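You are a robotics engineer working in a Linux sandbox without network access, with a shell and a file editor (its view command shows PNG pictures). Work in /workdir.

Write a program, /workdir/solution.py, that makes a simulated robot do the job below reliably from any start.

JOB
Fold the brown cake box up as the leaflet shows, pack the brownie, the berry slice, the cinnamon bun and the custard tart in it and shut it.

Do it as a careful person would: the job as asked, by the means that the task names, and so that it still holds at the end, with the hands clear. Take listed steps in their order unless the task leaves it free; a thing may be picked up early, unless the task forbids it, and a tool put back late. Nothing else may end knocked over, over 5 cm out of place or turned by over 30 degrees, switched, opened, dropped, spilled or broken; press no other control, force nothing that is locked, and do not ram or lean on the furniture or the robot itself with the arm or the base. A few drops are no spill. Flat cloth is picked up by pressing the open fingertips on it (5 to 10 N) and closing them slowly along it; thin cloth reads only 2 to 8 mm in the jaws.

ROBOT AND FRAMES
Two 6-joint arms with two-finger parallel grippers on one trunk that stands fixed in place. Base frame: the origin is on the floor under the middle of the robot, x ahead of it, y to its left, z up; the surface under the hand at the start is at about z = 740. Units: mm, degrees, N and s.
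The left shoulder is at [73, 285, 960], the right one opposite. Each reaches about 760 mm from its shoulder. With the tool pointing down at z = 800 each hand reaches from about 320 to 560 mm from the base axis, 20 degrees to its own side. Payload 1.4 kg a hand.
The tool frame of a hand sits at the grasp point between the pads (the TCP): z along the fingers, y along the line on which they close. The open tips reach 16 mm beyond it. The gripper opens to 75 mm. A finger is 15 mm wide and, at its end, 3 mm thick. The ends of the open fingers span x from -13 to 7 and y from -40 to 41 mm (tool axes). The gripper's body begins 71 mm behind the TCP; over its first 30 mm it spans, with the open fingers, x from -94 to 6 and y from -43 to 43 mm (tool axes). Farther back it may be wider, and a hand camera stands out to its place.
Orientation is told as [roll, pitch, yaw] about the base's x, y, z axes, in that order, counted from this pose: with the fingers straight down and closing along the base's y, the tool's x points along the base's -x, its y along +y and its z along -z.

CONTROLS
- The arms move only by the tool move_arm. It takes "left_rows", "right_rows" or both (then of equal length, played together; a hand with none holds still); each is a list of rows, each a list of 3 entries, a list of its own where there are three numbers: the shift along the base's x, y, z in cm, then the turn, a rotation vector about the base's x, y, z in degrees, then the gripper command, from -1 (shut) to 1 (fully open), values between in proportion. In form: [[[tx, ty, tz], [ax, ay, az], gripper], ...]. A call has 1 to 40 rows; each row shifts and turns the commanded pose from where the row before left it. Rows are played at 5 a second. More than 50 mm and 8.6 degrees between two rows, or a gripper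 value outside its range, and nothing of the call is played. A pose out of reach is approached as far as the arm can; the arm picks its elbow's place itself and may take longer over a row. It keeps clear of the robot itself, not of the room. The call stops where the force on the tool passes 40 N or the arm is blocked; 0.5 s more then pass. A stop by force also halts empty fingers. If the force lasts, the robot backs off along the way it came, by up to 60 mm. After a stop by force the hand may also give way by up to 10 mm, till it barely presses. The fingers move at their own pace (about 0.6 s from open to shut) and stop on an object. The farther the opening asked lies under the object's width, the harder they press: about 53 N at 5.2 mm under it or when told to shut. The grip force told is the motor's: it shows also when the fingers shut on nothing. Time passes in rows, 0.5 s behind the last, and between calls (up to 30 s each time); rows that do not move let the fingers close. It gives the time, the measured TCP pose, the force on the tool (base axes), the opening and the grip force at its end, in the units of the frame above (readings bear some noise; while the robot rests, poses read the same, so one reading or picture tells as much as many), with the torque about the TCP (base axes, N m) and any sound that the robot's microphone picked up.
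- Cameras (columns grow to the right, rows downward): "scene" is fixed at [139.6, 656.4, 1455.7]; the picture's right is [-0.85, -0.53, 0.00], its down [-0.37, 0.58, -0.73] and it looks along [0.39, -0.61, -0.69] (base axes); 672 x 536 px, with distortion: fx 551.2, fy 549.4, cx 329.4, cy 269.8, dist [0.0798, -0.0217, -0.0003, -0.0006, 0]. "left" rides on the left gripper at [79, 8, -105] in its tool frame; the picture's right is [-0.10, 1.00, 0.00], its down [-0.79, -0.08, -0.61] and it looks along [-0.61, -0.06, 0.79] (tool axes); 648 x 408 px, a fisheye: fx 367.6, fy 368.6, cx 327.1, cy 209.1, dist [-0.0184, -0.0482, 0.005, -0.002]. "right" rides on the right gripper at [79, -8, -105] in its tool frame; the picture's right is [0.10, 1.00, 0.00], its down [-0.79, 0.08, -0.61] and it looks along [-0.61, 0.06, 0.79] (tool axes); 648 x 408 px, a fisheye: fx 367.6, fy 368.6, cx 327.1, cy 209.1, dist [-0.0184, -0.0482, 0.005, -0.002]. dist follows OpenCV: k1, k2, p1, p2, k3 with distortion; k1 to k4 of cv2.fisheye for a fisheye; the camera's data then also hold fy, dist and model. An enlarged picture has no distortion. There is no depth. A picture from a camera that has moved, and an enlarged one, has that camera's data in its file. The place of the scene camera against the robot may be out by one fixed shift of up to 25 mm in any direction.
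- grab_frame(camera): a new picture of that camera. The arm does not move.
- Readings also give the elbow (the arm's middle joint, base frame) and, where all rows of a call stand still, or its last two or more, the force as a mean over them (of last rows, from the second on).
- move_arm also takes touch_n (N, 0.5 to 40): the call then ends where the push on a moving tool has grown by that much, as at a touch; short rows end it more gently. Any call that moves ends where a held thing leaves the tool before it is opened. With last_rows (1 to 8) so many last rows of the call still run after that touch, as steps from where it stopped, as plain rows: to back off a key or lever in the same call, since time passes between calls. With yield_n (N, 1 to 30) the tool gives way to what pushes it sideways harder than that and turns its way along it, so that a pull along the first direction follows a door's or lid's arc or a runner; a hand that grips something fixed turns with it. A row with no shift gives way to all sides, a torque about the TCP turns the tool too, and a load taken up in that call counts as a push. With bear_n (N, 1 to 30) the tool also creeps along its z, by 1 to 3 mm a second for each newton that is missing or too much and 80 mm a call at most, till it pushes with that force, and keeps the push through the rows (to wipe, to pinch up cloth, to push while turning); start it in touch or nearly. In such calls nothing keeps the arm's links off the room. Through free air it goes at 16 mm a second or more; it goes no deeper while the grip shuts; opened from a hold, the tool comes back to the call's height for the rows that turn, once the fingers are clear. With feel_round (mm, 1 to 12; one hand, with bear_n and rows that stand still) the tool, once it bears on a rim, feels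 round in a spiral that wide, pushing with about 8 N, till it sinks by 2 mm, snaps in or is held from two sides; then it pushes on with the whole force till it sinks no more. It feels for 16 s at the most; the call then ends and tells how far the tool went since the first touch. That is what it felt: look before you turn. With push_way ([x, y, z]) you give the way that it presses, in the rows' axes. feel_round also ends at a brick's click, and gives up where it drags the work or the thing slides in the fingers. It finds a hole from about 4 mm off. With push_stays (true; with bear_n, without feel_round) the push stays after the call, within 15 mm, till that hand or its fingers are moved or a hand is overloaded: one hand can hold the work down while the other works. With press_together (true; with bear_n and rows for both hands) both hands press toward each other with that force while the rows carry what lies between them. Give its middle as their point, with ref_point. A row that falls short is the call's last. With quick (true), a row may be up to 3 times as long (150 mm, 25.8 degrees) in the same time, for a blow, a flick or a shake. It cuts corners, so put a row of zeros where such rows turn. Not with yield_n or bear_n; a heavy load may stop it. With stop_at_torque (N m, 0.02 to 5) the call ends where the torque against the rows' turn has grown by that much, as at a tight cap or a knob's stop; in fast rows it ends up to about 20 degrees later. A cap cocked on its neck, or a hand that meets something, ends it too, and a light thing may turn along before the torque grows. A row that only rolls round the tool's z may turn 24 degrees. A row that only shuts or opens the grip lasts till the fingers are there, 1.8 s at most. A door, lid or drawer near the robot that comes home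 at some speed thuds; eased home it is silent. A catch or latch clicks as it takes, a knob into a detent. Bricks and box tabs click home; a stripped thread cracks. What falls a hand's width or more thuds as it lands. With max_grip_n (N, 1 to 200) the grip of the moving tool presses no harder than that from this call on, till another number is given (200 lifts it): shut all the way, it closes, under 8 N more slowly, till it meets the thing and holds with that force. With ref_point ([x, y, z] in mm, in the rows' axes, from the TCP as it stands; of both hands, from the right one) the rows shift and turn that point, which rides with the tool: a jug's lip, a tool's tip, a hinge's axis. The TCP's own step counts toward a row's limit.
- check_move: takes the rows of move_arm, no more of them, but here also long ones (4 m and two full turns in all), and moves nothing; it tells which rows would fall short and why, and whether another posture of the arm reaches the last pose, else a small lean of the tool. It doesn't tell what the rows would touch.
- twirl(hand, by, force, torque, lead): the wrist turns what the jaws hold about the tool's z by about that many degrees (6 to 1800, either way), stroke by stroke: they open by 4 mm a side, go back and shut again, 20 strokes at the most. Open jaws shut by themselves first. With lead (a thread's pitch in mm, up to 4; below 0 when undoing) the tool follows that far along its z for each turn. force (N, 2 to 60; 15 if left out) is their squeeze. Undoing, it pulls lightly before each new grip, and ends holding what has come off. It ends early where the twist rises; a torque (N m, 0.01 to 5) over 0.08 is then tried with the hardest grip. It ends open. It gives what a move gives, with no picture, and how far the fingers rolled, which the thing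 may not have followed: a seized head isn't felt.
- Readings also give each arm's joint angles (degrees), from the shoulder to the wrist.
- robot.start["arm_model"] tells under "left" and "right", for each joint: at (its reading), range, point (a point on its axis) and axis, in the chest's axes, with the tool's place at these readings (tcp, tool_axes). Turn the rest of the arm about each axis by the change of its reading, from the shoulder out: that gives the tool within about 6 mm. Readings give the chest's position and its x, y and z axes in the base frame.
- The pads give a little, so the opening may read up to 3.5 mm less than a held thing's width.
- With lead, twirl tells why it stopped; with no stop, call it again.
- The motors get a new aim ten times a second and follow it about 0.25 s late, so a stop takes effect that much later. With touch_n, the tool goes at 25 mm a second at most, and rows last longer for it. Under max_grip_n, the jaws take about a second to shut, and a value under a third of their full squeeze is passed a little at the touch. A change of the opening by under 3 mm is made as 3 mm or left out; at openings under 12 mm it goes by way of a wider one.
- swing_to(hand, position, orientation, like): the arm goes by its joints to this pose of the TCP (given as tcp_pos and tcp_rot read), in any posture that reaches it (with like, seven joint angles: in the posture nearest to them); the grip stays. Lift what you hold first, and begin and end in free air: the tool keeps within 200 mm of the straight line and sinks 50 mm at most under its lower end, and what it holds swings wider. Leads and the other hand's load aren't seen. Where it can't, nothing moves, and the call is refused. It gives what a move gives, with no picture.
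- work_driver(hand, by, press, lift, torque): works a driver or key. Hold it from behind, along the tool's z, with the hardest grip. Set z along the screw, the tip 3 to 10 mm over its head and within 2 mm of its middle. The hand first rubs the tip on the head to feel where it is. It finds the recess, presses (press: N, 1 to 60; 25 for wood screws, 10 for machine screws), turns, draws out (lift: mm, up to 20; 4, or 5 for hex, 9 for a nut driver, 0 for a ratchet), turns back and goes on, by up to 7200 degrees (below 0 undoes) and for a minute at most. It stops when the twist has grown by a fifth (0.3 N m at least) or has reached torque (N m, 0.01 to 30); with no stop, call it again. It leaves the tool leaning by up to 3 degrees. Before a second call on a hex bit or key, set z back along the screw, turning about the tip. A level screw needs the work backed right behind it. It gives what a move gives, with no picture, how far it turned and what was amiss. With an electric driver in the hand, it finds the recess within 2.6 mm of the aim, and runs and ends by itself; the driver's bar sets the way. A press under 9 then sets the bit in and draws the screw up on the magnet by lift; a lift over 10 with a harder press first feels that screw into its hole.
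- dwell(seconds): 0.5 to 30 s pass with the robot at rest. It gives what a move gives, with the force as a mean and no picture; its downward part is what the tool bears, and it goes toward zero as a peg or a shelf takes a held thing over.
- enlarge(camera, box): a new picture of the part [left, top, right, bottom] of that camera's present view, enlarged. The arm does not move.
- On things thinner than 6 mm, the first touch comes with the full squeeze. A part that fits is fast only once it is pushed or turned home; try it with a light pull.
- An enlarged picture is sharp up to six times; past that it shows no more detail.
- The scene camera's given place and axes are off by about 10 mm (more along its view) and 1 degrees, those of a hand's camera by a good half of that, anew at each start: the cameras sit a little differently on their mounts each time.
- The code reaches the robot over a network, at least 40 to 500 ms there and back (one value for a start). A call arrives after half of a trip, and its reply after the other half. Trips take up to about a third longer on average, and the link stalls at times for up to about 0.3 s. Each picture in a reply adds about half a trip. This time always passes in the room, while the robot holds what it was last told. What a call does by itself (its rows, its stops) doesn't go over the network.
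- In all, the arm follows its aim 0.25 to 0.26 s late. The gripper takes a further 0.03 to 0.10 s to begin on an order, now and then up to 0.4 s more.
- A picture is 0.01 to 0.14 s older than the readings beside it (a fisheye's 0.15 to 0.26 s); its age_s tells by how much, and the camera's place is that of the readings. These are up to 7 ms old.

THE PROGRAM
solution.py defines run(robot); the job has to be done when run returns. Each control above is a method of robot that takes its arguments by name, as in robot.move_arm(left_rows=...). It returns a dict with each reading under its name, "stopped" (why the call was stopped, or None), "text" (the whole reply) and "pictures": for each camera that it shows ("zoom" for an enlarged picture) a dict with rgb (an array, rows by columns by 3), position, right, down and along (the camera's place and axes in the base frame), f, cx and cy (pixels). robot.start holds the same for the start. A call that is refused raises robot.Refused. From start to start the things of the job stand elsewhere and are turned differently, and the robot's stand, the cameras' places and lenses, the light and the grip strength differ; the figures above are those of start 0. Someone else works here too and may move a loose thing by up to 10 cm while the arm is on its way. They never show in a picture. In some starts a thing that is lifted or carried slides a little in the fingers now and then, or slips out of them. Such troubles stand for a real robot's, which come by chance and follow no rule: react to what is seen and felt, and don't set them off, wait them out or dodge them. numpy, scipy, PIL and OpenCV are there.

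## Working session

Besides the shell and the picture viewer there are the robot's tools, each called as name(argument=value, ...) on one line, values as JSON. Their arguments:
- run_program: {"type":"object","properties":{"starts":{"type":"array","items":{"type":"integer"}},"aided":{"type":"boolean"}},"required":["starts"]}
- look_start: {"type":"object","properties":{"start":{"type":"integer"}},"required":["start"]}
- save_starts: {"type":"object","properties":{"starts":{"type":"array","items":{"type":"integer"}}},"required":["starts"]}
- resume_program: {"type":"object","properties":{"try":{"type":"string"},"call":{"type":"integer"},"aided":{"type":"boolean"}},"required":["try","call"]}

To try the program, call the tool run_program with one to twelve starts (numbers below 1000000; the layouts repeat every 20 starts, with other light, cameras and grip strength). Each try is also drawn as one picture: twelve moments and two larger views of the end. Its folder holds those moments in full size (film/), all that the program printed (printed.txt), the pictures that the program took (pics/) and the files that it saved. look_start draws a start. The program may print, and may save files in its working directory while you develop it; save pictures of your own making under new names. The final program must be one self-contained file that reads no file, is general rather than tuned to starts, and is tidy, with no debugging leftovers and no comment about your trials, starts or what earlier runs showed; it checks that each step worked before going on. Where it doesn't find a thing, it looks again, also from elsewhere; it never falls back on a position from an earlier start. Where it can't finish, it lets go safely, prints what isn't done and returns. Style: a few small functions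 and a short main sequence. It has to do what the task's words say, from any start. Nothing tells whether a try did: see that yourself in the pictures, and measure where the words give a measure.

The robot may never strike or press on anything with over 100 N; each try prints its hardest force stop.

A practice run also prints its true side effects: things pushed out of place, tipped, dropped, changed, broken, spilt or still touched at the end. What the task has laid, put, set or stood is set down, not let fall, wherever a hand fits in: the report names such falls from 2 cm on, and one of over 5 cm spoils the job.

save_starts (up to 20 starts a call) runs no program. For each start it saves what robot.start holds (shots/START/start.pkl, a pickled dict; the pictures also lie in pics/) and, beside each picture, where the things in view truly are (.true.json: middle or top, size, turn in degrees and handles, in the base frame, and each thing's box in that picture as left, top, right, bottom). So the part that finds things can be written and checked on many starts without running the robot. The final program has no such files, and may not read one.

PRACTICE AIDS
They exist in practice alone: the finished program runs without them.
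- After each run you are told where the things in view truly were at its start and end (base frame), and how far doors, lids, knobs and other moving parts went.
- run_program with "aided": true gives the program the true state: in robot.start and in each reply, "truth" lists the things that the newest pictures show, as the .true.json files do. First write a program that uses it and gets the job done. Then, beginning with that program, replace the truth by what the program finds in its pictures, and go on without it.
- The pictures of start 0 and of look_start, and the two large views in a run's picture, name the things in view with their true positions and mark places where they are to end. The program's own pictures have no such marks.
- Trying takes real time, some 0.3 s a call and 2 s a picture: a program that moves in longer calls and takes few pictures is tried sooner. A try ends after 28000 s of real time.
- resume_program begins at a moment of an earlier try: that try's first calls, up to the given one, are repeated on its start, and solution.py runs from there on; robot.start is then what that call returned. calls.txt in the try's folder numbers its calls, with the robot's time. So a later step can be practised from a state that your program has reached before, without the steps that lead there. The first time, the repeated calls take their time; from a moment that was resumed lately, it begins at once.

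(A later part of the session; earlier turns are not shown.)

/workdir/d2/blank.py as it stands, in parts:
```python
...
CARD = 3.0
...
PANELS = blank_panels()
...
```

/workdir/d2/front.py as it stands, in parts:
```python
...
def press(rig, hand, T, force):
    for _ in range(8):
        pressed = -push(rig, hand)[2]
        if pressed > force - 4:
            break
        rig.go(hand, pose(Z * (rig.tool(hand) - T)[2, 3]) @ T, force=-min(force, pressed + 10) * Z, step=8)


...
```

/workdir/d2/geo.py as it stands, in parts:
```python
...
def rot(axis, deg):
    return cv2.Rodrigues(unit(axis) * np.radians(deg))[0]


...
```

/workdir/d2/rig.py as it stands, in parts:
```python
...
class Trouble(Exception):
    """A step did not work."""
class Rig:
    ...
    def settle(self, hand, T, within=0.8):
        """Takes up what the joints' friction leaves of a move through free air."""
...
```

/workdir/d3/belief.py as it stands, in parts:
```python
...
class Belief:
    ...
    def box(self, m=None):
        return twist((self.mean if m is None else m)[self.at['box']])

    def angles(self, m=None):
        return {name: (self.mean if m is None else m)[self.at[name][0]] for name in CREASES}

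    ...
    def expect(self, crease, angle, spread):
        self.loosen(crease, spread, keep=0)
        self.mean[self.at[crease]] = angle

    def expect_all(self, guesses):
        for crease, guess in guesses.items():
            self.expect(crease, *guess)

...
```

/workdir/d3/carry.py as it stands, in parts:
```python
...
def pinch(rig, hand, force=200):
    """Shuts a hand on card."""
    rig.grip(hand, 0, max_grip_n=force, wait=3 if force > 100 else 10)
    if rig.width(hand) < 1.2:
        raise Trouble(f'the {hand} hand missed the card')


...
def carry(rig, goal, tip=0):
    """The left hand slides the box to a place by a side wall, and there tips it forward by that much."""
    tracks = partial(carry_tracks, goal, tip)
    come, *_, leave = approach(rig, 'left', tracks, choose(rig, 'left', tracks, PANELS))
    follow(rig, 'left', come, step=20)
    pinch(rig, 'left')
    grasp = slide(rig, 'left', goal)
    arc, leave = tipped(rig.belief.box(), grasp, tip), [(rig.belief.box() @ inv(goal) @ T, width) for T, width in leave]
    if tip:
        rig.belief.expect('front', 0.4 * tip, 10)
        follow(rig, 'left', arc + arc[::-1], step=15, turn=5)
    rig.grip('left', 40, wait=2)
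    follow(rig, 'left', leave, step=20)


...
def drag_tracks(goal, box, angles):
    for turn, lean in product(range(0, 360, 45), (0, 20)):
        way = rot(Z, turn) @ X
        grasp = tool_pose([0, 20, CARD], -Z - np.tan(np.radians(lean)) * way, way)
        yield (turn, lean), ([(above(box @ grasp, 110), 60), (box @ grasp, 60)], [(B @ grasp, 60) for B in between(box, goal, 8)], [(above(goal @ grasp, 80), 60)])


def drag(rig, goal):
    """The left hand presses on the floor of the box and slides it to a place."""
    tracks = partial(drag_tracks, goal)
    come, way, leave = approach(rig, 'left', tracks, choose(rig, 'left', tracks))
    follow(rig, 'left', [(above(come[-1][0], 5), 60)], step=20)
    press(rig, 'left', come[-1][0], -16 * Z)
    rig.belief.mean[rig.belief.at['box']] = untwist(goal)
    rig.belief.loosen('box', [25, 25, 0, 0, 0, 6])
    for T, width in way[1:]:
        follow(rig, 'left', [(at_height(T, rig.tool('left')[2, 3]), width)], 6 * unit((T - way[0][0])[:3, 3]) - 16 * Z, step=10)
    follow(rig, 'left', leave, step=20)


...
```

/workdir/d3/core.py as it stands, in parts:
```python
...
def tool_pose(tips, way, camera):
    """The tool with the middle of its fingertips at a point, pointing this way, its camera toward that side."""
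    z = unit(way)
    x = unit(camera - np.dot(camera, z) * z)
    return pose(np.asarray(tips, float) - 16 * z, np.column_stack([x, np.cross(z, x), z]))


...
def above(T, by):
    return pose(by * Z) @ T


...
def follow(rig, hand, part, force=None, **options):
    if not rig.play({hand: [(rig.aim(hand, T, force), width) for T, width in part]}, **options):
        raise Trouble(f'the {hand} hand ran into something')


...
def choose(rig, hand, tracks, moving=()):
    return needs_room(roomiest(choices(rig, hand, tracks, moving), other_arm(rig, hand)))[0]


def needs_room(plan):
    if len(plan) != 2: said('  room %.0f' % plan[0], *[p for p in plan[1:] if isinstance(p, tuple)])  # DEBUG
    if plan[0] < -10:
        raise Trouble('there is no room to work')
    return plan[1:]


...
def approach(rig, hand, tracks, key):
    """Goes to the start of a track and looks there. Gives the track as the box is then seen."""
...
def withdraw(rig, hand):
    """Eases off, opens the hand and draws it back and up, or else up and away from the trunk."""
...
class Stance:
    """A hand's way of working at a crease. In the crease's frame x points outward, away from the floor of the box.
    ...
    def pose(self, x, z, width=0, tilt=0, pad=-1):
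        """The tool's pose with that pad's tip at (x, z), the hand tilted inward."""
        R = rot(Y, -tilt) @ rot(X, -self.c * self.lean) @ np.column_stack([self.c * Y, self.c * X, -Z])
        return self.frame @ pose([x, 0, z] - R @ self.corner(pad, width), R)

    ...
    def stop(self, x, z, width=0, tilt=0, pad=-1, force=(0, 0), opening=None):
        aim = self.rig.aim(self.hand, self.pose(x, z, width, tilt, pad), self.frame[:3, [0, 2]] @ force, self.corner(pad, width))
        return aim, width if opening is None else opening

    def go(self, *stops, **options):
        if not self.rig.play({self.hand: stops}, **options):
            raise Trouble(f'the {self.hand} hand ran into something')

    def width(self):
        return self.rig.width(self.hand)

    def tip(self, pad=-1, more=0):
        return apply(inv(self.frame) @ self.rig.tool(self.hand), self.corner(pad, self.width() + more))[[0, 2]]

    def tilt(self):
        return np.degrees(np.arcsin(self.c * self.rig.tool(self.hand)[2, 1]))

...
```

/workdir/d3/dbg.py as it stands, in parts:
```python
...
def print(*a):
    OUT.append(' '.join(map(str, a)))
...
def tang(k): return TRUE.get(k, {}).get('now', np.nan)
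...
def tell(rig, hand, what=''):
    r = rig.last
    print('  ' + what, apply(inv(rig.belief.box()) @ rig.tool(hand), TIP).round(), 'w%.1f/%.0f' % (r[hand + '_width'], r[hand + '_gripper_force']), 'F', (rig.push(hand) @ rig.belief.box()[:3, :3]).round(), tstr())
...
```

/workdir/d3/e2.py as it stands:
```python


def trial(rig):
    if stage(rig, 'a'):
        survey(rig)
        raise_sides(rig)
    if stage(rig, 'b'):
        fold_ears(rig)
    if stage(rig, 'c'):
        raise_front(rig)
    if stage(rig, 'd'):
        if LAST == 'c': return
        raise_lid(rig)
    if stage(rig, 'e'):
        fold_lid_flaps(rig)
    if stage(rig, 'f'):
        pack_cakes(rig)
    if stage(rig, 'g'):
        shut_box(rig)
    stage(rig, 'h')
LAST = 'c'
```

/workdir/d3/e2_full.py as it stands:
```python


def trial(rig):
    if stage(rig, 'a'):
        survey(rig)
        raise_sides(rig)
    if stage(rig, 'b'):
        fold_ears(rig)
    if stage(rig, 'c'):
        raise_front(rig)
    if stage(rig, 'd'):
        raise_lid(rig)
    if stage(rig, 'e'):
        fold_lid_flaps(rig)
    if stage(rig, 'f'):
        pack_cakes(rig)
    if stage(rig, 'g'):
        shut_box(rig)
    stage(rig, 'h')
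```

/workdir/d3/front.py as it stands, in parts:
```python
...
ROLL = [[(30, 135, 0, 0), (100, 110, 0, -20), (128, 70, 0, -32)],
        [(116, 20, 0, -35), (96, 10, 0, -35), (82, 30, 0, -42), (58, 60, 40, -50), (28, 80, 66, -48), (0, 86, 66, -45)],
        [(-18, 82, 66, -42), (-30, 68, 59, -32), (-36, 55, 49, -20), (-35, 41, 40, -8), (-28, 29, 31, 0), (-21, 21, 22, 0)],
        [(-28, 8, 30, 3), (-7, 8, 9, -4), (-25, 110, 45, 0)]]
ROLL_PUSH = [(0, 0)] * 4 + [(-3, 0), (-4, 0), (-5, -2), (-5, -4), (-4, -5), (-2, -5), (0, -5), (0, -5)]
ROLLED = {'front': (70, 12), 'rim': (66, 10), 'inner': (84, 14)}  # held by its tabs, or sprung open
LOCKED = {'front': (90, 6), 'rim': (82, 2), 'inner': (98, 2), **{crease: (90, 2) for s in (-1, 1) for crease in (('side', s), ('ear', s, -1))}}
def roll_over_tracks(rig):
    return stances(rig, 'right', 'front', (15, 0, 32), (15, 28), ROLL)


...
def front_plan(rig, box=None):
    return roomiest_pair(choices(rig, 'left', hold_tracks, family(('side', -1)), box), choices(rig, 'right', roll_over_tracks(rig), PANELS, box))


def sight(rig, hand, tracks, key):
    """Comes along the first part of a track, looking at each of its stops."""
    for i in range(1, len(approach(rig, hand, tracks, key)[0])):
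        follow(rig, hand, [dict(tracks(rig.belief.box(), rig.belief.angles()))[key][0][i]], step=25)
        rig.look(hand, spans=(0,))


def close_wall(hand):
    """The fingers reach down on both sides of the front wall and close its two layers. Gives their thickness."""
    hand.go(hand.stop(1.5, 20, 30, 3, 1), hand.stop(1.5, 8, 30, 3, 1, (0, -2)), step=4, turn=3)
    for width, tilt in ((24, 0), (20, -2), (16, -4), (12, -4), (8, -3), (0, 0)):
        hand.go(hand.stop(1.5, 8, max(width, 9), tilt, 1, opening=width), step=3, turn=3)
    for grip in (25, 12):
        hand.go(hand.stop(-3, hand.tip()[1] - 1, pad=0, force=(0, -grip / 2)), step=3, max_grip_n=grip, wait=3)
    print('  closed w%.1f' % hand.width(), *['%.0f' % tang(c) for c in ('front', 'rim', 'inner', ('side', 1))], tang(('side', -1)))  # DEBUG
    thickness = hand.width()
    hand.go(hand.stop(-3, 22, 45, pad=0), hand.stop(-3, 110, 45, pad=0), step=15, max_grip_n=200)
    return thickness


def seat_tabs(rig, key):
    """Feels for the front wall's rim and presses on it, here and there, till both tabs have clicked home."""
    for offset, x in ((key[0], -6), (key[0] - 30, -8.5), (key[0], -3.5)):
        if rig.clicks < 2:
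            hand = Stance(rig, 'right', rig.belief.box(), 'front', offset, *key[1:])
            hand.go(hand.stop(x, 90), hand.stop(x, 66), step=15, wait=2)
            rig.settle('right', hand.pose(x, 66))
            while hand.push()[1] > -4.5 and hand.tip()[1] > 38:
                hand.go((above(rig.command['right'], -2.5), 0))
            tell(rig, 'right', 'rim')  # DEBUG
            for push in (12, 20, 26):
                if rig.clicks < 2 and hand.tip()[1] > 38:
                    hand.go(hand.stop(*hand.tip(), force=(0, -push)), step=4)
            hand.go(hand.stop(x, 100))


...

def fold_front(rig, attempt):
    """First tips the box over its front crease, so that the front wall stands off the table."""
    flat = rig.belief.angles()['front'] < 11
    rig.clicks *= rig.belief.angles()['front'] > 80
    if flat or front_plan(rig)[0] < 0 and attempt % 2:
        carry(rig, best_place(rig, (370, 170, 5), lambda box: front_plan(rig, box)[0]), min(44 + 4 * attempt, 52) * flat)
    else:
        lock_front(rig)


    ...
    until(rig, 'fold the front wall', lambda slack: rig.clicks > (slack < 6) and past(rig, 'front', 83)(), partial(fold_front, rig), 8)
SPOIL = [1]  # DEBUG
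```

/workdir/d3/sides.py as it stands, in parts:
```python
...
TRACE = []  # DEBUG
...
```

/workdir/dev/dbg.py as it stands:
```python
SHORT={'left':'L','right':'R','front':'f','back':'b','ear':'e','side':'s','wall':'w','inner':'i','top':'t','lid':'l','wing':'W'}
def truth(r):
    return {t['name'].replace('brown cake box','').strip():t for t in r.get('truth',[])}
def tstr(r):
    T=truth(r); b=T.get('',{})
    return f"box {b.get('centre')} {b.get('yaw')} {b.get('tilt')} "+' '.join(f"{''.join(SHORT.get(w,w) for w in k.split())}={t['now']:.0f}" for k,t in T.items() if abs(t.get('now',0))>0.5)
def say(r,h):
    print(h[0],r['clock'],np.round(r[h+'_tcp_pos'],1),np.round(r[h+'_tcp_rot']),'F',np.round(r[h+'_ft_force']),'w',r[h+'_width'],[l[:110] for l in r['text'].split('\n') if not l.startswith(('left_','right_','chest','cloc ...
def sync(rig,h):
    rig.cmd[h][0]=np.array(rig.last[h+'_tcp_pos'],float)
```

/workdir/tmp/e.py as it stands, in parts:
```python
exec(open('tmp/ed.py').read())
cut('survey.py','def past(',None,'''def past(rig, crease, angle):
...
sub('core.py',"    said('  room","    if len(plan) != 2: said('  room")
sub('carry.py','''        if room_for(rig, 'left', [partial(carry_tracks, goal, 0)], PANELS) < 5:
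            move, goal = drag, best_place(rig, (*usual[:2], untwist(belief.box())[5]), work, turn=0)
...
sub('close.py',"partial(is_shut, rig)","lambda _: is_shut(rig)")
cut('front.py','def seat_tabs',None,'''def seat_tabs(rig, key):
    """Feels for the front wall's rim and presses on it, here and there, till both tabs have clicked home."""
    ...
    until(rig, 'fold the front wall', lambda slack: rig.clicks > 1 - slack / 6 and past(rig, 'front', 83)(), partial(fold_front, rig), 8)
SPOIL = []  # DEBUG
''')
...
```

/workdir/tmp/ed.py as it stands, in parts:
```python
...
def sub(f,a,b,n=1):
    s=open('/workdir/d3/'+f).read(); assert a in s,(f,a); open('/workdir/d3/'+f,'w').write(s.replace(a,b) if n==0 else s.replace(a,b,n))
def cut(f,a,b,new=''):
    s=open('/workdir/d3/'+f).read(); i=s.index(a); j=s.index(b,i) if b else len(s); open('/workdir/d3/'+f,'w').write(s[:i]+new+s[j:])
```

```bash
cd /workdir && python3 - <<'EOF'
exec(open('tmp/ed.py').read())
sub('carry.py','''    for turn, lean in product(range(0, 360, 45), (0, 20)):
        way = rot(Z, turn) @ X
        grasp = tool_pose([0, 20, CARD], -Z - np.tan(np.radians(lean)) * way, way)
        yield (turn, lean), (''','''    for turn in range(0, 360, 45):
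        grasp = tool_pose([0, 20, CARD], -Z, rot(Z, turn) @ X)
        yield (turn,), (''')
sub('carry.py',"choose(rig, 'left', tracks))\n    follow(rig, 'left', [(above(come[-1][0], 5)","choose(rig, 'left', tracks, PANELS))\n    follow(rig, 'left', [(above(come[-1][0], 5)")
sub('front.py',"ROLL_PUSH =","ROLL_AGAIN = [(10, 92, 75, -50), (-20, 95, 75, -50), (-44, 95, 75, -50), (-41, 72, 56, -37), (-38, 55, 45, -22), *ROLL[2][3:]]\nROLL_PUSH =")
sub('front.py','Gives their thickness."""','Gives the x of their middle."""')
sub('front.py','''    thickness = hand.width()
    hand.go(hand.stop(-3, 22, 45, pad=0), hand.stop(-3, 110, 45, pad=0), step=15, max_grip_n=200)
    return thickness
''','''    thickness, middle = hand.width(), hand.tip(0)[0]
    print('  middle %.1f tilt %.1f' % (middle, hand.tilt()))  # DEBUG
    hand.go(hand.stop(-3, 22, 45, pad=0), hand.stop(-3, 110, 45, pad=0), step=15, max_grip_n=200)
    if not 2 < thickness < 16:
        raise Trouble('the front wall did not close')
    return middle
''')
cut('front.py','def seat_tabs','def fold_front','''def seat_tabs(rig, key, middle):
    """Feels for the front wall's rim and presses on it, here and there, till both tabs have clicked home."""
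    for offset, x in ((key[0], middle - 2), (key[0] - 30, middle - 4), (key[0], middle + 1)):
        if rig.clicks < 2:
            hand = Stance(rig, 'right', rig.belief.box(), 'front', offset, *key[1:])
            hand.go(hand.stop(x, 90), hand.stop(x, 66), step=15, wait=2)
            rig.settle('right', hand.pose(x, 66))
            while hand.push()[1] > -4.5 and hand.tip()[1] > 38 and hand.width() < 2:
                hand.go((above(rig.command['right'], -2.5), 0))
            tell(rig, 'right', 'rim')  # DEBUG
            for push in (12, 20, 26):
                if rig.clicks < 2 and hand.tip()[1] > 38 and hand.width() < 2:
                    hand.go(hand.stop(*hand.tip(), force=(0, -push)), step=4)
            hand.go(hand.stop(x, 110, opening=min(75, 3 * hand.width())))


def roll_over(rig, hand, keys):
    """Lifts the front wall and rolls the inner wall over the ears."""
    if keys is not ROLL_AGAIN:
        rig.belief.expect_all({'front': (55, 18), 'rim': (35, 15), 'inner': (25, 12)})
    for key, push in zip(keys, ROLL_PUSH[-len(keys):]):
        hand.go(hand.stop(*key, force=push), step=10 if key[0] >= 0 else 8, turn=4)
        TRACE.append('%.0f/%.0f/%.0f' % (tang('front'), tang('rim'), tang('inner')))  # DEBUG
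    print(' ', *TRACE[-8:])  # DEBUG
    if SPOIL and SPOIL.pop(): raise Trouble('spoilt on purpose')  # DEBUG


def lock_front(rig):
    """With the left hand holding the box, the right one rolls the front wall over, closes it and seats its tabs."""
    belief, (left, right) = rig.belief, needs_room(front_plan(rig))
    creased = belief.angles()['rim'] + belief.angles()['inner'] > 50
    come, hold = approach(rig, 'left', hold_tracks, left)
    follow(rig, 'left', come, step=20)
    pinch(rig, 'left')
    rig.busy.add('left')
    follow(rig, 'left', hold, -5 * Z, turn=4)
    press(rig, 'left', hold[0][0], -16 * Z)
    belief.expect(('side', -1), 90, 2)
    try:
        sight(rig, 'right', roll_over_tracks(rig), right)
        hand = Stance(rig, 'right', belief.box(), 'front', *right)
        roll_over(rig, hand, ROLL_AGAIN if creased else ROLL[1] + ROLL[2])
        middle = close_wall(hand)
        belief.expect_all(ROLLED)
        seat_tabs(rig, right, middle)
    finally:
        belief.expect_all(LOCKED if rig.clicks else {('side', -1): (82, 7)})
    withdraw(rig, 'left')


''')
EOF
sed -n 28,50p d3/front.py; cat tmp/ed.py; cat d3/dbg.py
```

```text
def sight(rig, hand, tracks, key):
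    """Comes along the first part of a track, looking at each of its stops."""
    for i in range(1, len(approach(rig, hand, tracks, key)[0])):
        follow(rig, hand, [dict(tracks(rig.belief.box(), rig.belief.angles()))[key][0][i]], step=25)
        rig.look(hand, spans=(0,))


def close_wall(hand):
    """The fingers reach down on both sides of the front wall and close its two layers. Gives the x of their middle."""
    hand.go(hand.stop(1.5, 20, 30, 3, 1), hand.stop(1.5, 8, 30, 3, 1, (0, -2)), step=4, turn=3)
    for width, tilt in ((24, 0), (20, -2), (16, -4), (12, -4), (8, -3), (0, 0)):
        hand.go(hand.stop(1.5, 8, max(width, 9), tilt, 1, opening=width), step=3, turn=3)
    for grip in (25, 12):
        hand.go(hand.stop(-3, hand.tip()[1] - 1, pad=0, force=(0, -grip / 2)), step=3, max_grip_n=grip, wait=3)
    print('  closed w%.1f' % hand.width(), *['%.0f' % tang(c) for c in ('front', 'rim', 'inner', ('side', 1))], tang(('side', -1)))  # DEBUG
    thickness, middle = hand.width(), hand.tip(0)[0]
    print('  middle %.1f tilt %.1f' % (middle, hand.tilt()))  # DEBUG
    hand.go(hand.stop(-3, 22, 45, pad=0), hand.stop(-3, 110, 45, pad=0), step=15, max_grip_n=200)
    if not 2 < thickness < 16:
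        raise Trouble('the front wall did not close')
    return middle
import re
def sub(f,a,b,n=1):
    s=open('/workdir/d3/'+f).read(); assert a in s,(f,a); open('/workdir/d3/'+f,'w').write(s.replace(a,b) if n==0 else s.replace(a,b,n))
def cut(f,a,b,new=''):
    s=open('/workdir/d3/'+f).read(); i=s.index(a); j=s.index(b,i) if b else len(s); open('/workdir/d3/'+f,'w').write(s[:i]+new+s[j:])


import pickle
np.set_printoptions(precision=1, suppress=True, linewidth=200)
LOG = []
import builtins
OUT = []
def print(*a):
    OUT.append(' '.join(map(str, a)))
TRUE = {}
NAMES = {'front wall': 'front', 'wall top': 'rim', 'inner wall': 'inner', 'back wall': 'back', 'lid': 'lid', 'lid flap': 'tuck'}
for _n, _s in (('left', -1), ('right', 1)):
    NAMES.update({_n + ' side': ('side', _s), _n + ' front ear': ('ear', _s, -1), _n + ' back ear': ('ear', _s, 1), _n + ' lid wing': ('wing', _s)})
def short(k): return k if isinstance(k, str) else k[0] + ''.join('-+'[s > 0] for s in k[1:])
def take(r):
    for t in r.get('truth') or []:
        n = t['name'].replace('brown cake box', '').strip()
        TRUE[NAMES.get(n, n or 'box')] = t
def tang(k): return TRUE.get(k, {}).get('now', np.nan)
def tstr(r=None):
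    if r: take(r)
    b = TRUE.get('box', {})
    return 'T[%s %s%s %s]' % (' '.join('%.0f' % v for v in b.get('centre', [])), b.get('yaw'), ' tilt%s' % b['tilt'] if b.get('tilt') else '', changed('T', {k: t['now'] for k, t in TRUE.items() if 'now' in t}))
SEEN = {}
def changed(kind, d):
    out = [(k, a) for k, a in d.items() if abs(a - SEEN.get((kind, k), 0)) > 2]
    SEEN.update({(kind, k): a for k, a in out})
    return ' '.join('%s=%.0f' % (short(k), a) for k, a in out)
def bstr(b, m=None):
    x = (b.mean if m is None else m)[b.at['box']]
    return 'B[%.0f %.0f %.1f %.1f %s]' % (*x[:3], x[5], changed('B', b.angles(m)))
def compare(b):
    out = [(k, a) for k, a in b.angles().items() if abs(a - SEEN.get(('C', k), 0)) > 3 or abs(a - tang(k)) > 4]
    SEEN.update({('C', k): a for k, a in out})
    x, t = b.mean[b.at['box']], TRUE.get('box', {})
    off = np.r_[x[:2], x[5]] - [*t.get('centre', [0, 0])[:2], t.get('yaw', 0)]
    print('    ', *['%s=%.0f/%.0f' % (short(k), a, tang(k)) for k, a in out], *['?' + short(k) for k in b.unsure()], '' if np.abs(off * [1, 1, 4]).max() < 18 else 'OFF %s' % off.round())
def note(rig, ways):
    take(rig.last)
    odd = [re.sub(r' \(the readings.*|; the commanded pose is now the measured one|, approached as far as the arm can| on the tool passed its limit| \((left|right) hand\)', '', l)[:130] for l in rig.last['text'].split('\n') if not l.startswith(('left_', 'right_', 'chest', 'clock', 'stops so')) and 'joints allow' not in l and 'left the tool' not in l]
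    if odd: print('  ! %.0f' % rig.last['clock'], odd)
    LOG.append({'r': {k: v for k, v in rig.last.items() if k != 'pictures'}, 'cmd': dict(rig.command)})
def noted(rig, name, pic, camera, belief, span):
    mean, (matched, sought) = belief.mean, belief.score
    take(rig.last)
    im = pic['rgb'].copy()
    i, uv, n, outline = visible_edges(pic, rig.belief.places(mean, camera))
    for p, o in zip(uv, outline): cv2.circle(im, tuple((p * 8).astype(int).tolist()), 8, (0, 255, 255) if o else (255, 0, 0), -1, cv2.LINE_AA, 3)
    k = len(LOG); cv2.imwrite('v%03d_%s.jpg' % (k, name), im[:, :, ::-1])
    LOG.append({'r': {k: v for k, v in rig.last.items() if k != 'pictures'}, 'pic': {k: v for k, v in pic.items() if k not in ('grey', 'brown', 'clear', 'colour')}, 'cam': name, 'mean': mean, 'prior': (rig.belief.mean.copy(), rig.belief.cov.copy()), 'clear': np.packbits(pic['clear']), 'span': span, 'score': belief.score, 'mount': dict(rig.mount), 'told': rig.told, 'true': dict(TRUE)})
    if VERBOSE or sought > 40 and matched < 0.5 * sought and rig.slate is not None: print('  v%03d %s %d/%d' % (k, name, matched, sought), bstr(rig.belief, mean), tstr())
def noted_cakes(views, labels, cakes):
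    k = len(LOG); pic, cam = views[-1]
    LOG.append({'r': LOG[-1]['r'], 'cakes': cakes, 'cmd': None, 'views': [({a: v for a, v in p.items() if a not in ('grey', 'brown', 'clear', 'colour')}, np.packbits(p['clear']), c) for p, c in views], 'true': dict(TRUE)})
    im = pic['rgb'].copy()
    for name, C in cakes.items():
        s = CAKES[name]
        P = np.array([[a * s[0] / 2, b * s[1] / 2, 22] for a, b in ((1, 1), (1, -1), (-1, -1), (-1, 1))]) if len(s) > 1 else np.array([[27 * np.cos(a), 27 * np.sin(a), 22] for a in np.arange(0, 6.3, 0.3)])
        cv2.polylines(im, [(project(pic, apply(inv(cam) @ C, P)) * 8).astype(np.int32)], True, (0, 255, 255), 1, cv2.LINE_AA, 3)
    cv2.imwrite('c%03d.jpg' % k, im[:, :, ::-1])
def trace(rig, l, r):
    TRACE.append('| L%d,%d %d R%d,%d %d: %.0f/%.0f/%.0f%s' % (*l.tip(1), l.push()[0], *r.tip(), r.push()[0], tang('back'), tang('lid'), tang('tuck'), ' TILT%s' % TRUE['box']['tilt'] if TRUE['box'].get('tilt') else ''))
def snap(rig, *names):
    rig.robot.grab_frame(camera='left'); rig.robot.grab_frame(camera='scene'); rig.robot.enlarge(camera='scene', box=[190, 30, 390, 190]); fine(*names); tell(rig, 'left')
def in_box():
    b = TRUE['box']; T = inv(pose(b['centre'], rot(Z, b['yaw'])))
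    print('    true:', *['%s %s %.0f%s' % (n[:3], apply(T, TRUE[n]['centre']).round().astype(int), TRUE[n]['yaw'] - b['yaw'], ' TILT%s' % TRUE[n]['tilt'] if TRUE[n].get('tilt') else '') for n in CAKES if n in TRUE])
VERBOSE = False
SAID = [None]
def said(*a):
    if a[1:] != SAID[0]: print(*a)
    SAID[0] = a[1:]
def tell(rig, hand, what=''):
    r = rig.last
    print('  ' + what, apply(inv(rig.belief.box()) @ rig.tool(hand), TIP).round(), 'w%.1f/%.0f' % (r[hand + '_width'], r[hand + '_gripper_force']), 'F', (rig.push(hand) @ rig.belief.box()[:3, :3]).round(), tstr())
def fine(*names): print('     ', ' '.join('%s=%.1f' % (short(k), tang(k)) for k in names))
def tips(rig, h):
    T = inv(rig.belief.box()) @ rig.tool(h); w = rig.width(h)
    return np.round(apply(T, [[0, -w / 2, 16], [0, w / 2, 16]]), 1)
def say(rig, h, what=''):
    r = rig.last
    print(what, '%.0fs' % r['clock'], h[0], *tips(rig, h), 'w%.1f/%.0fN' % (r[h + '_width'], r[h + '_gripper_force']), 'F', np.round(-np.array(r[h + '_ft_force']) @ rig.belief.box()[:3, :3]), tstr())
class Counted:
    def __init__(s, robot, n): s.r, s.n, s.start, s.Refused = robot, n, robot.start, robot.Refused
    def __getattr__(s, k):
        def f(**kw):
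            out = getattr(s.r, k)(**kw); s.n += 1; take(out); return out
        return f
def mark(rig, name):
    d = {k: v for k, v in rig.__dict__.items() if k not in ('robot', 'belief', 'last', 'view')}
    pickle.dump({'rig': d, 'belief': rig.belief.__dict__, 'last': {k: v for k, v in rig.last.items() if k != 'pictures'}, 'n': rig.robot.n, 'name': name, 'true': TRUE}, open('mark_%s.pkl' % name, 'wb'))
    print('== mark', name, 'call', rig.robot.n, '%.0fs' % rig.last['clock'], tstr())
STAGE = [None]
def stage(rig, name):
    """True if this stage is to be run."""
    if STAGE[0] in (None, name):
        STAGE[0] = None; mark(rig, name); return True
    return False
def run(robot):
    take(robot.start)
    if 'RESUME' in globals():
        import base64, zlib
        d = pickle.loads(zlib.decompress(base64.b64decode(RESUME)))
        rig = Rig.__new__(Rig); rig.clicks = 0; rig.__dict__.update(d['rig']); f = rig.__dict__.pop('furniture', None); rig.__dict__.update(dict(food=f[:1], leaflet=f[1:], cakes={}) if f else {}); rig.belief = Belief(); rig.belief.__dict__.update(d['belief'])
        rig.last, rig.robot, STAGE[0] = d['last'], Counted(robot, d['n']), d['name']; TRUE.update(d['true'])
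    else: rig = Rig(Counted(robot, 0))
    try: trial(rig)
    except Exception as e:
        import traceback; print('CRASH', repr(e), [(f.name, f.lineno) for f in traceback.extract_tb(e.__traceback__)][2:], tstr())
    finally:
        pickle.dump(LOG, open('log.pkl', 'wb')); open('trace.txt', 'w').write('\n'.join(OUT) + '\n')
        builtins.print(*[' '.join(l.split()[2:6:3]) for l in OUT if l.startswith('==')], '|', sum(l.startswith('Another') for l in OUT), 'retries', *[l[:200] for l in OUT if l.startswith('CRASH')])
```

```bash
cd /workdir && python3 - <<'EOF'
exec(open('tmp/ed.py').read())
sub('front.py',"    come, hold = approach(rig, 'left', hold_tracks, left)\n","    belief.expect_all(ROLLED if creased else {})\n    come, hold = approach(rig, 'left', hold_tracks, left)\n")
sub('front.py'," and hand.width() < 2","",0)
sub('front.py',"hand.go(hand.stop(x, 110, opening=min(75, 3 * hand.width())))","hand.go(hand.stop(x, 100))")
sub('front.py',"hand.go(hand.stop(-3, 22, 45, pad=0), hand.stop(-3, 110, 45, pad=0), step=15","hand.go(hand.stop(-3, 22, 45, pad=0), hand.stop(-3, 110, 70, pad=0), step=15")
sub('front.py',"SPOIL = [1]","SPOIL = []")
EOF
cp d3/e2_full.py d3/e2.py; sed -i "s/^def trial(rig):/def trial(rig):\n    if round(TRUE['box']['centre'][0]) in (326, 368): SPOIL.append(1)/" d3/e2.py; d3/all.sh; cat d3/lid.py d3/close.py d3/main.py
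```

```text
# ---------------------------------------------------------------- the lid

LIFT_LID = [[(305, 80, 0, -35), (300, 9, 0, -35)], [(252, 9, 0, -35)],
            [(x, z, 0, -35) for x, z in ((236, 18), (222, 65), (191, 110), (150, 146), (108, 167), (65, 176), (15, 176), (-18, 171))],
            [(40, 175, 0, -35), (130, 170, 0, -35), (220, 130, 0, -40)]]
LIFT_BACK = [[(265, 75, 0, -50), (200, 25, 0, -55)], [(36, 24, 0, -50)],
             [(*behind(a, 38), 0, tilt) for a, tilt in ((45, -50), (60, -45), (75, -38), (90, -32), (113, -30))], [(60, 50, 0, -35), (120, 110, 0, -35)]]


def grip_tracks(box, angles):
    """Takes the front wall from above."""
    for lean, u, c in product((30, 40), (0, -30), (-1, 1)):
        T = box @ tool_pose([u, -88, 22], rot(Y, -lean) @ -Z, c * X)
        yield (lean, u, c), [[(back(T, 75), 36), (T, 36)]]


def bear_down(rig):
    """The hand that holds the front wall presses the middle of the floor on the table."""
    T = rig.belief.box() @ rig.grasp
    at = apply(inv(rig.grasp), [0, -15, 0])
    rig.go('right', above(T, (rig.tool('right') - T)[2, 3]), force=-10 * Z, at=at, step=8)
    press(rig, 'right', T, -17 * Z, at)


def take_box(rig, usual, work):
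    """The right hand takes the box by its front wall and slides it to a place with room by work(box)."""
    if 'right' not in rig.busy:
        rig.grip_key = choose(rig, 'right', grip_tracks)
        follow(rig, 'right', approach(rig, 'right', grip_tracks, rig.grip_key)[0], step=20)
        pinch(rig, 'right')
        rig.busy.add('right')
    park(rig, 'left')
    rig.grasp = slide(rig, 'right', best_place(rig, usual, lambda box: min(work(box), 2 * holding(rig, box)[0] - 10), 13))


def holding(rig, box):
    """(room, key, balls) of the right arm as it holds the box at this place."""
    return first_best(choices(rig, 'right', lambda *state: [(rig.grip_key, dict(grip_tracks(*state))[rig.grip_key])], PANELS, box), 0)


def hold_box(rig, steps, usual):
    """Holds the box down at a place where the left hand has room for these steps."""
    if 'right' not in rig.busy or work_room(rig, steps, None) < 8:
        take_box(rig, usual, partial(work_room, rig, steps))
        bear_down(rig)


def shift_box(rig, usual, work):
    take_box(rig, usual, work)
    withdraw(rig, 'right')


def work_room(rig, steps, box):
    arm = holding(rig, box)[2]
    return -np.inf if arm is None else min(roomiest(choices(rig, 'left', tracks, family('back'), box), arm)[0] for tracks in steps)


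def lift(rig, crease, parts, attempt):
    """The right hand tips the lid off the table; the left fingertips go under it and sweep it up."""
    belief, tracks = rig.belief, stances(rig, 'left', 'back', (0, -30), (20, 35, 5, -10), parts)
    hold_box(rig, [tracks], (390, 130, 5))
    come, under, sweep, leave = approach(rig, 'left', tracks, choose(rig, 'left', tracks, family('back')))
    rig.grasp = inv(belief.box()) @ rig.tool('right')
    follow(rig, 'left', come, step=20)
    follow(rig, 'right', [(belief.box() @ hinge([0, -93, 0], X, a) @ rig.grasp, 0) for a in (0, 6, 12)], -4 * Z, turn=3)
    follow(rig, 'left', under, step=12)
    follow(rig, 'right', [(belief.box() @ rig.grasp, 0)], -8 * Z, turn=3)
    bear_down(rig)
    belief.expect(crease, 35 if crease == 'lid' else 20, 15)
    belief.loosen('lid' if crease == 'back' else 'back', 6)
    follow(rig, 'left', sweep, step=12)
    print('  lifted %.0f %.0f' % (tang('back'), tang('lid')))  # DEBUG
    follow(rig, 'left', leave, step=20)


def fold_wing(rig, name, attempt):
    roll, fork = partial(roll_tracks, name, (135,)), partial(fork_tracks, name)
    flat = rig.belief.angles()[name] < (42, 61)[attempt % 2]
    hold_box(rig, [roll, fork] if flat else [fork], (430, 170, 0) if name[1] < 0 else (375, 140, 30))
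    roll_flap(rig, name, roll, rest=67) if flat else squeeze_flap(rig, name)


def tuck_tracks(box, angles):
    """Pinches the tuck, and lowers the lid as it turns the tuck about its crease."""
    for low, lean, c in product((38, 28), (40, 20), (-1, 1)):
        def at(a, f):
            lowered = {'back': angles['back'] * (1 - f) + 3 * f, 'lid': angles['lid'] * (1 - f) + low * f, 'tuck': a}
            return box @ folded({**angles, **lowered})['tuck'] @ tool_pose([0, 329, 1.5], rot(Z, lean) @ -Y, c * X)

        now = angles['tuck'] + 15
        yield (low, lean, c), ([(back(at(now, 0), 70), 70), (at(now, 0), 70)], [(at(a, f), 0) for a, f in zip(np.linspace(now, 118, 10), np.linspace(0, 1, 10))],
                               [(at(a, f), 0) for a, f in zip(np.linspace(118, 62, 7), np.linspace(1, 0.2, 7))], [(at(62, 0.2), 40), (back(at(62, 0.2), 70), 40)])


def fold_tuck(rig, attempt):
    hold_box(rig, [tuck_tracks], (400, 170, 0))
    roll_flap(rig, 'tuck', tuck_tracks, rest=60)


def raise_lid(rig):
    until(rig, 'raise the lid', past(rig, 'lid', 35), partial(lift, rig, 'lid', LIFT_LID))
    until(rig, 'raise the back wall', past(rig, 'back', 17), partial(lift, rig, 'back', LIFT_BACK))


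def fold_lid_flaps(rig):
    for name in ('wing', -1), ('wing', 1):
        until(rig, 'fold a wing in', past(rig, name, 87), partial(fold_wing, rig, name), 7)
    until(rig, 'fold the tuck in', past(rig, 'tuck', 50), partial(fold_tuck, rig))


# ---------------------------------------------------------------- shutting the box

SHUT_BACK = [[(150, 70, 0, -55, 1), (100, 10, 0, -55, 1)], [(40, 8, 0, -55, 1), (0, 40, 0, -55, 1)],
             [(85, 30, 75, -63, 1), (0, 39, 75, -63, 1), (-2, 41, 75, -26, 1), (3, 41, 75, -12, 1)]]
SHUT_FRONT = [[(45, 95, 0, -30), (25, 32, 0, -50)], [(3, 30, 0, -50), (45, 130, 0, -25), (-25, 72, 0, -35), (-30, 110, 0, -10), (-30, 56, 0, -10)]]


def shut_tracks(rig, hand):
    return stances(rig, hand, *(('back', (0,), (20, 35, 5, -10), SHUT_BACK) if hand == 'left' else ('front', (0,), (20, 35, 5), SHUT_FRONT)))


def shut_plan(rig, box=None):
    return roomiest_pair(*(choices(rig, hand, shut_tracks(rig, hand), families(('back', 'front')), box) for hand in SIDE))


def come_to(rig, hand, crease, key):
    follow(rig, hand, approach(rig, hand, shut_tracks(rig, hand), key)[0], step=20)
    rig.busy.add(hand)
    return Stance(rig, hand, rig.belief.box(), crease, *key)


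def lower_lid(rig, left, right):
    """The left hand pushes the back wall up against the right fingertips: first shut, and then open, to tip the lid over the box."""
    start = rig.belief.angles()['back'] - 4
    right.go(right.stop(3, 30, 0, -50, force=(-2, 0)))
    arc = [left.stop(*behind(a, r), 0, -55, 1, push * np.subtract(behind(a, 0, -1), (0, 1.5)))
           for a, r, push in ((start, 65, 0), (start, 46, 0), (max(start, 40), 44, 2), (60, 42, 3), (76, 41, 4), (98, 40, 6))]
    left.go(*arc, *arc[-2:1:-1], left.stop(85, 30, 0, -55, 1), step=7)
    TRACE[:] = ['   ']; trace(rig, left, right)  # DEBUG
    left.go(left.stop(*SHUT_BACK[2][0]), wait=3)
    rig.belief.expect_all({'back': (87, 3), 'lid': (72, 8), 'tuck': (rig.belief.angles()['tuck'], 3)})
    left.go(*[left.stop(x, z, 75, -63, 1, (-push, 0)) for x, z, push in ((45, 34, 0), (20, 39, 3), (-2, 39, 6))], step=6)
    trace(rig, left, right)  # DEBUG
    left.go(left.stop(-2, 40, 75, -26, 1, (-6, 0)), step=8, turn=3)
    trace(rig, left, right)  # DEBUG
    left.go(left.stop(3, 41, 75, -26, 1), step=4)
    trace(rig, left, right); print(*TRACE)  # DEBUG
    right.go(right.stop(30, 30, 0, -50), right.stop(60, 70, 0, -40), right.stop(45, 130, 0, -25), step=15)
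    if not rig.look('right', shifted=6):
        raise Trouble('the right hand does not see the box')
    compare(rig.belief)  # DEBUG


def tuck_in(rig, left, right, deeper):
    """The right fingertips bend the tuck back, the left hand lowers it behind the front wall, and the right one presses the lid home."""
    TRACE[:] = ['   ']  # DEBUG
    slope = 180 - rig.belief.angles()['back'] - rig.belief.angles()['lid']
    clear = max(slope, 17)
    high = 29 + 3 * clear
    left.go(left.stop(3, 41, 75, slope - clear - 26, 1), step=4, turn=2)
    right.go(right.stop(30, high + 12, 0, -35), right.stop(0, high + 8, 0, -35), step=10)
    for x, z, push, lower in ((-15, high + 2, 3, clear), (-25, high - 2, 5, clear), (-24, 68, 5, 11), (-20, 63, 4, 7), (10, 64, 0, 7), (20, 80, 0, 2)):
        rig.play({'right': [right.stop(x - deeper * (push > 3), z, 0, -35, force=(-push, 0))],
                  'left': [left.stop(3, 41, 75, slope - lower - 26, 1, (-push, 0))]}, step=5, turn=2)
        trace(rig, left, right)  # DEBUG
    left.go(left.stop(25, 70, 75, -25, 1), left.stop(60, 120, 75, -25, 1), step=10)
    right.go(right.stop(15, 110, 0, -20), right.stop(-30, 110, 0, -10), right.stop(-30, 90, 0, -10), step=12)
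    for _ in range(2):
        rig.play({'right': [(rig.command['right'], 0)]}, wait=15, bear_n=10, push_way=[0, 0, -1])
        rig.command['right'] = rig.reading('right')
        trace(rig, left, right)  # DEBUG
    print(*TRACE)  # DEBUG
    right.go(right.stop(-25, right.tip()[1] + 12, 0, -10), right.stop(-10, 130, 0, -10), step=5)


def shut_lid(rig, attempt):
    if shut_plan(rig)[0] < 10:
        shift_box(rig, (390, 130, 5), lambda box: shut_plan(rig, box)[0])
    keys = needs_room(shut_plan(rig))
    right, left = come_to(rig, 'right', 'front', keys[1]), come_to(rig, 'left', 'back', keys[0])
    likely = {'back': (48, 9), 'lid': (52, 9), 'tuck': (62, 6)}
    try:
        lower_lid(rig, left, right)
        tuck_in(rig, *(Stance(rig, s.hand, rig.belief.box(), s.crease, 0, s.c, s.lean) for s in (left, right)), (0, 5, 9)[attempt % 3])
        likely = {'back': (75, 14), 'lid': (78, 14), 'tuck': (72, 5)}
    finally:
        rig.busy.clear()
        rig.belief.expect_all(likely)


def is_shut(rig):
    return past(rig, 'back', 80)() and past(rig, 'lid', 175 - rig.belief.angles()['back'])()


def shut_box(rig):
    rig.food = [block([-95, -95, 0], [95, 95, 10], rig.slate)]
    until(rig, 'shut the lid', lambda _: is_shut(rig), partial(shut_lid, rig), 6)


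# ---------------------------------------------------------------- the job

STEPS = {'find the box and the cakes': survey, 'fold the side walls up': raise_sides, 'fold the ears in': fold_ears,
         'fold the front wall up and roll the inner wall over': raise_front, 'raise the back wall and the lid': raise_lid,
         'fold the wings and the tuck in': fold_lid_flaps, 'pack the cakes': pack_cakes, 'shut the lid': shut_box}


def run(robot):
    rig, to_do = Rig(robot), dict(STEPS)
    try:
        for task, step in STEPS.items():
            step(rig)
            del to_do[task]
        print('The box is folded, packed and shut.')
    except (Trouble, robot.Refused) as trouble:
        print(f'Stopped: {trouble}. Not done: {"; ".join(to_do)}.')
        let_go(rig)
    for hand in SIDE:
        with suppress(Trouble, robot.Refused):
            park(rig, hand)
```

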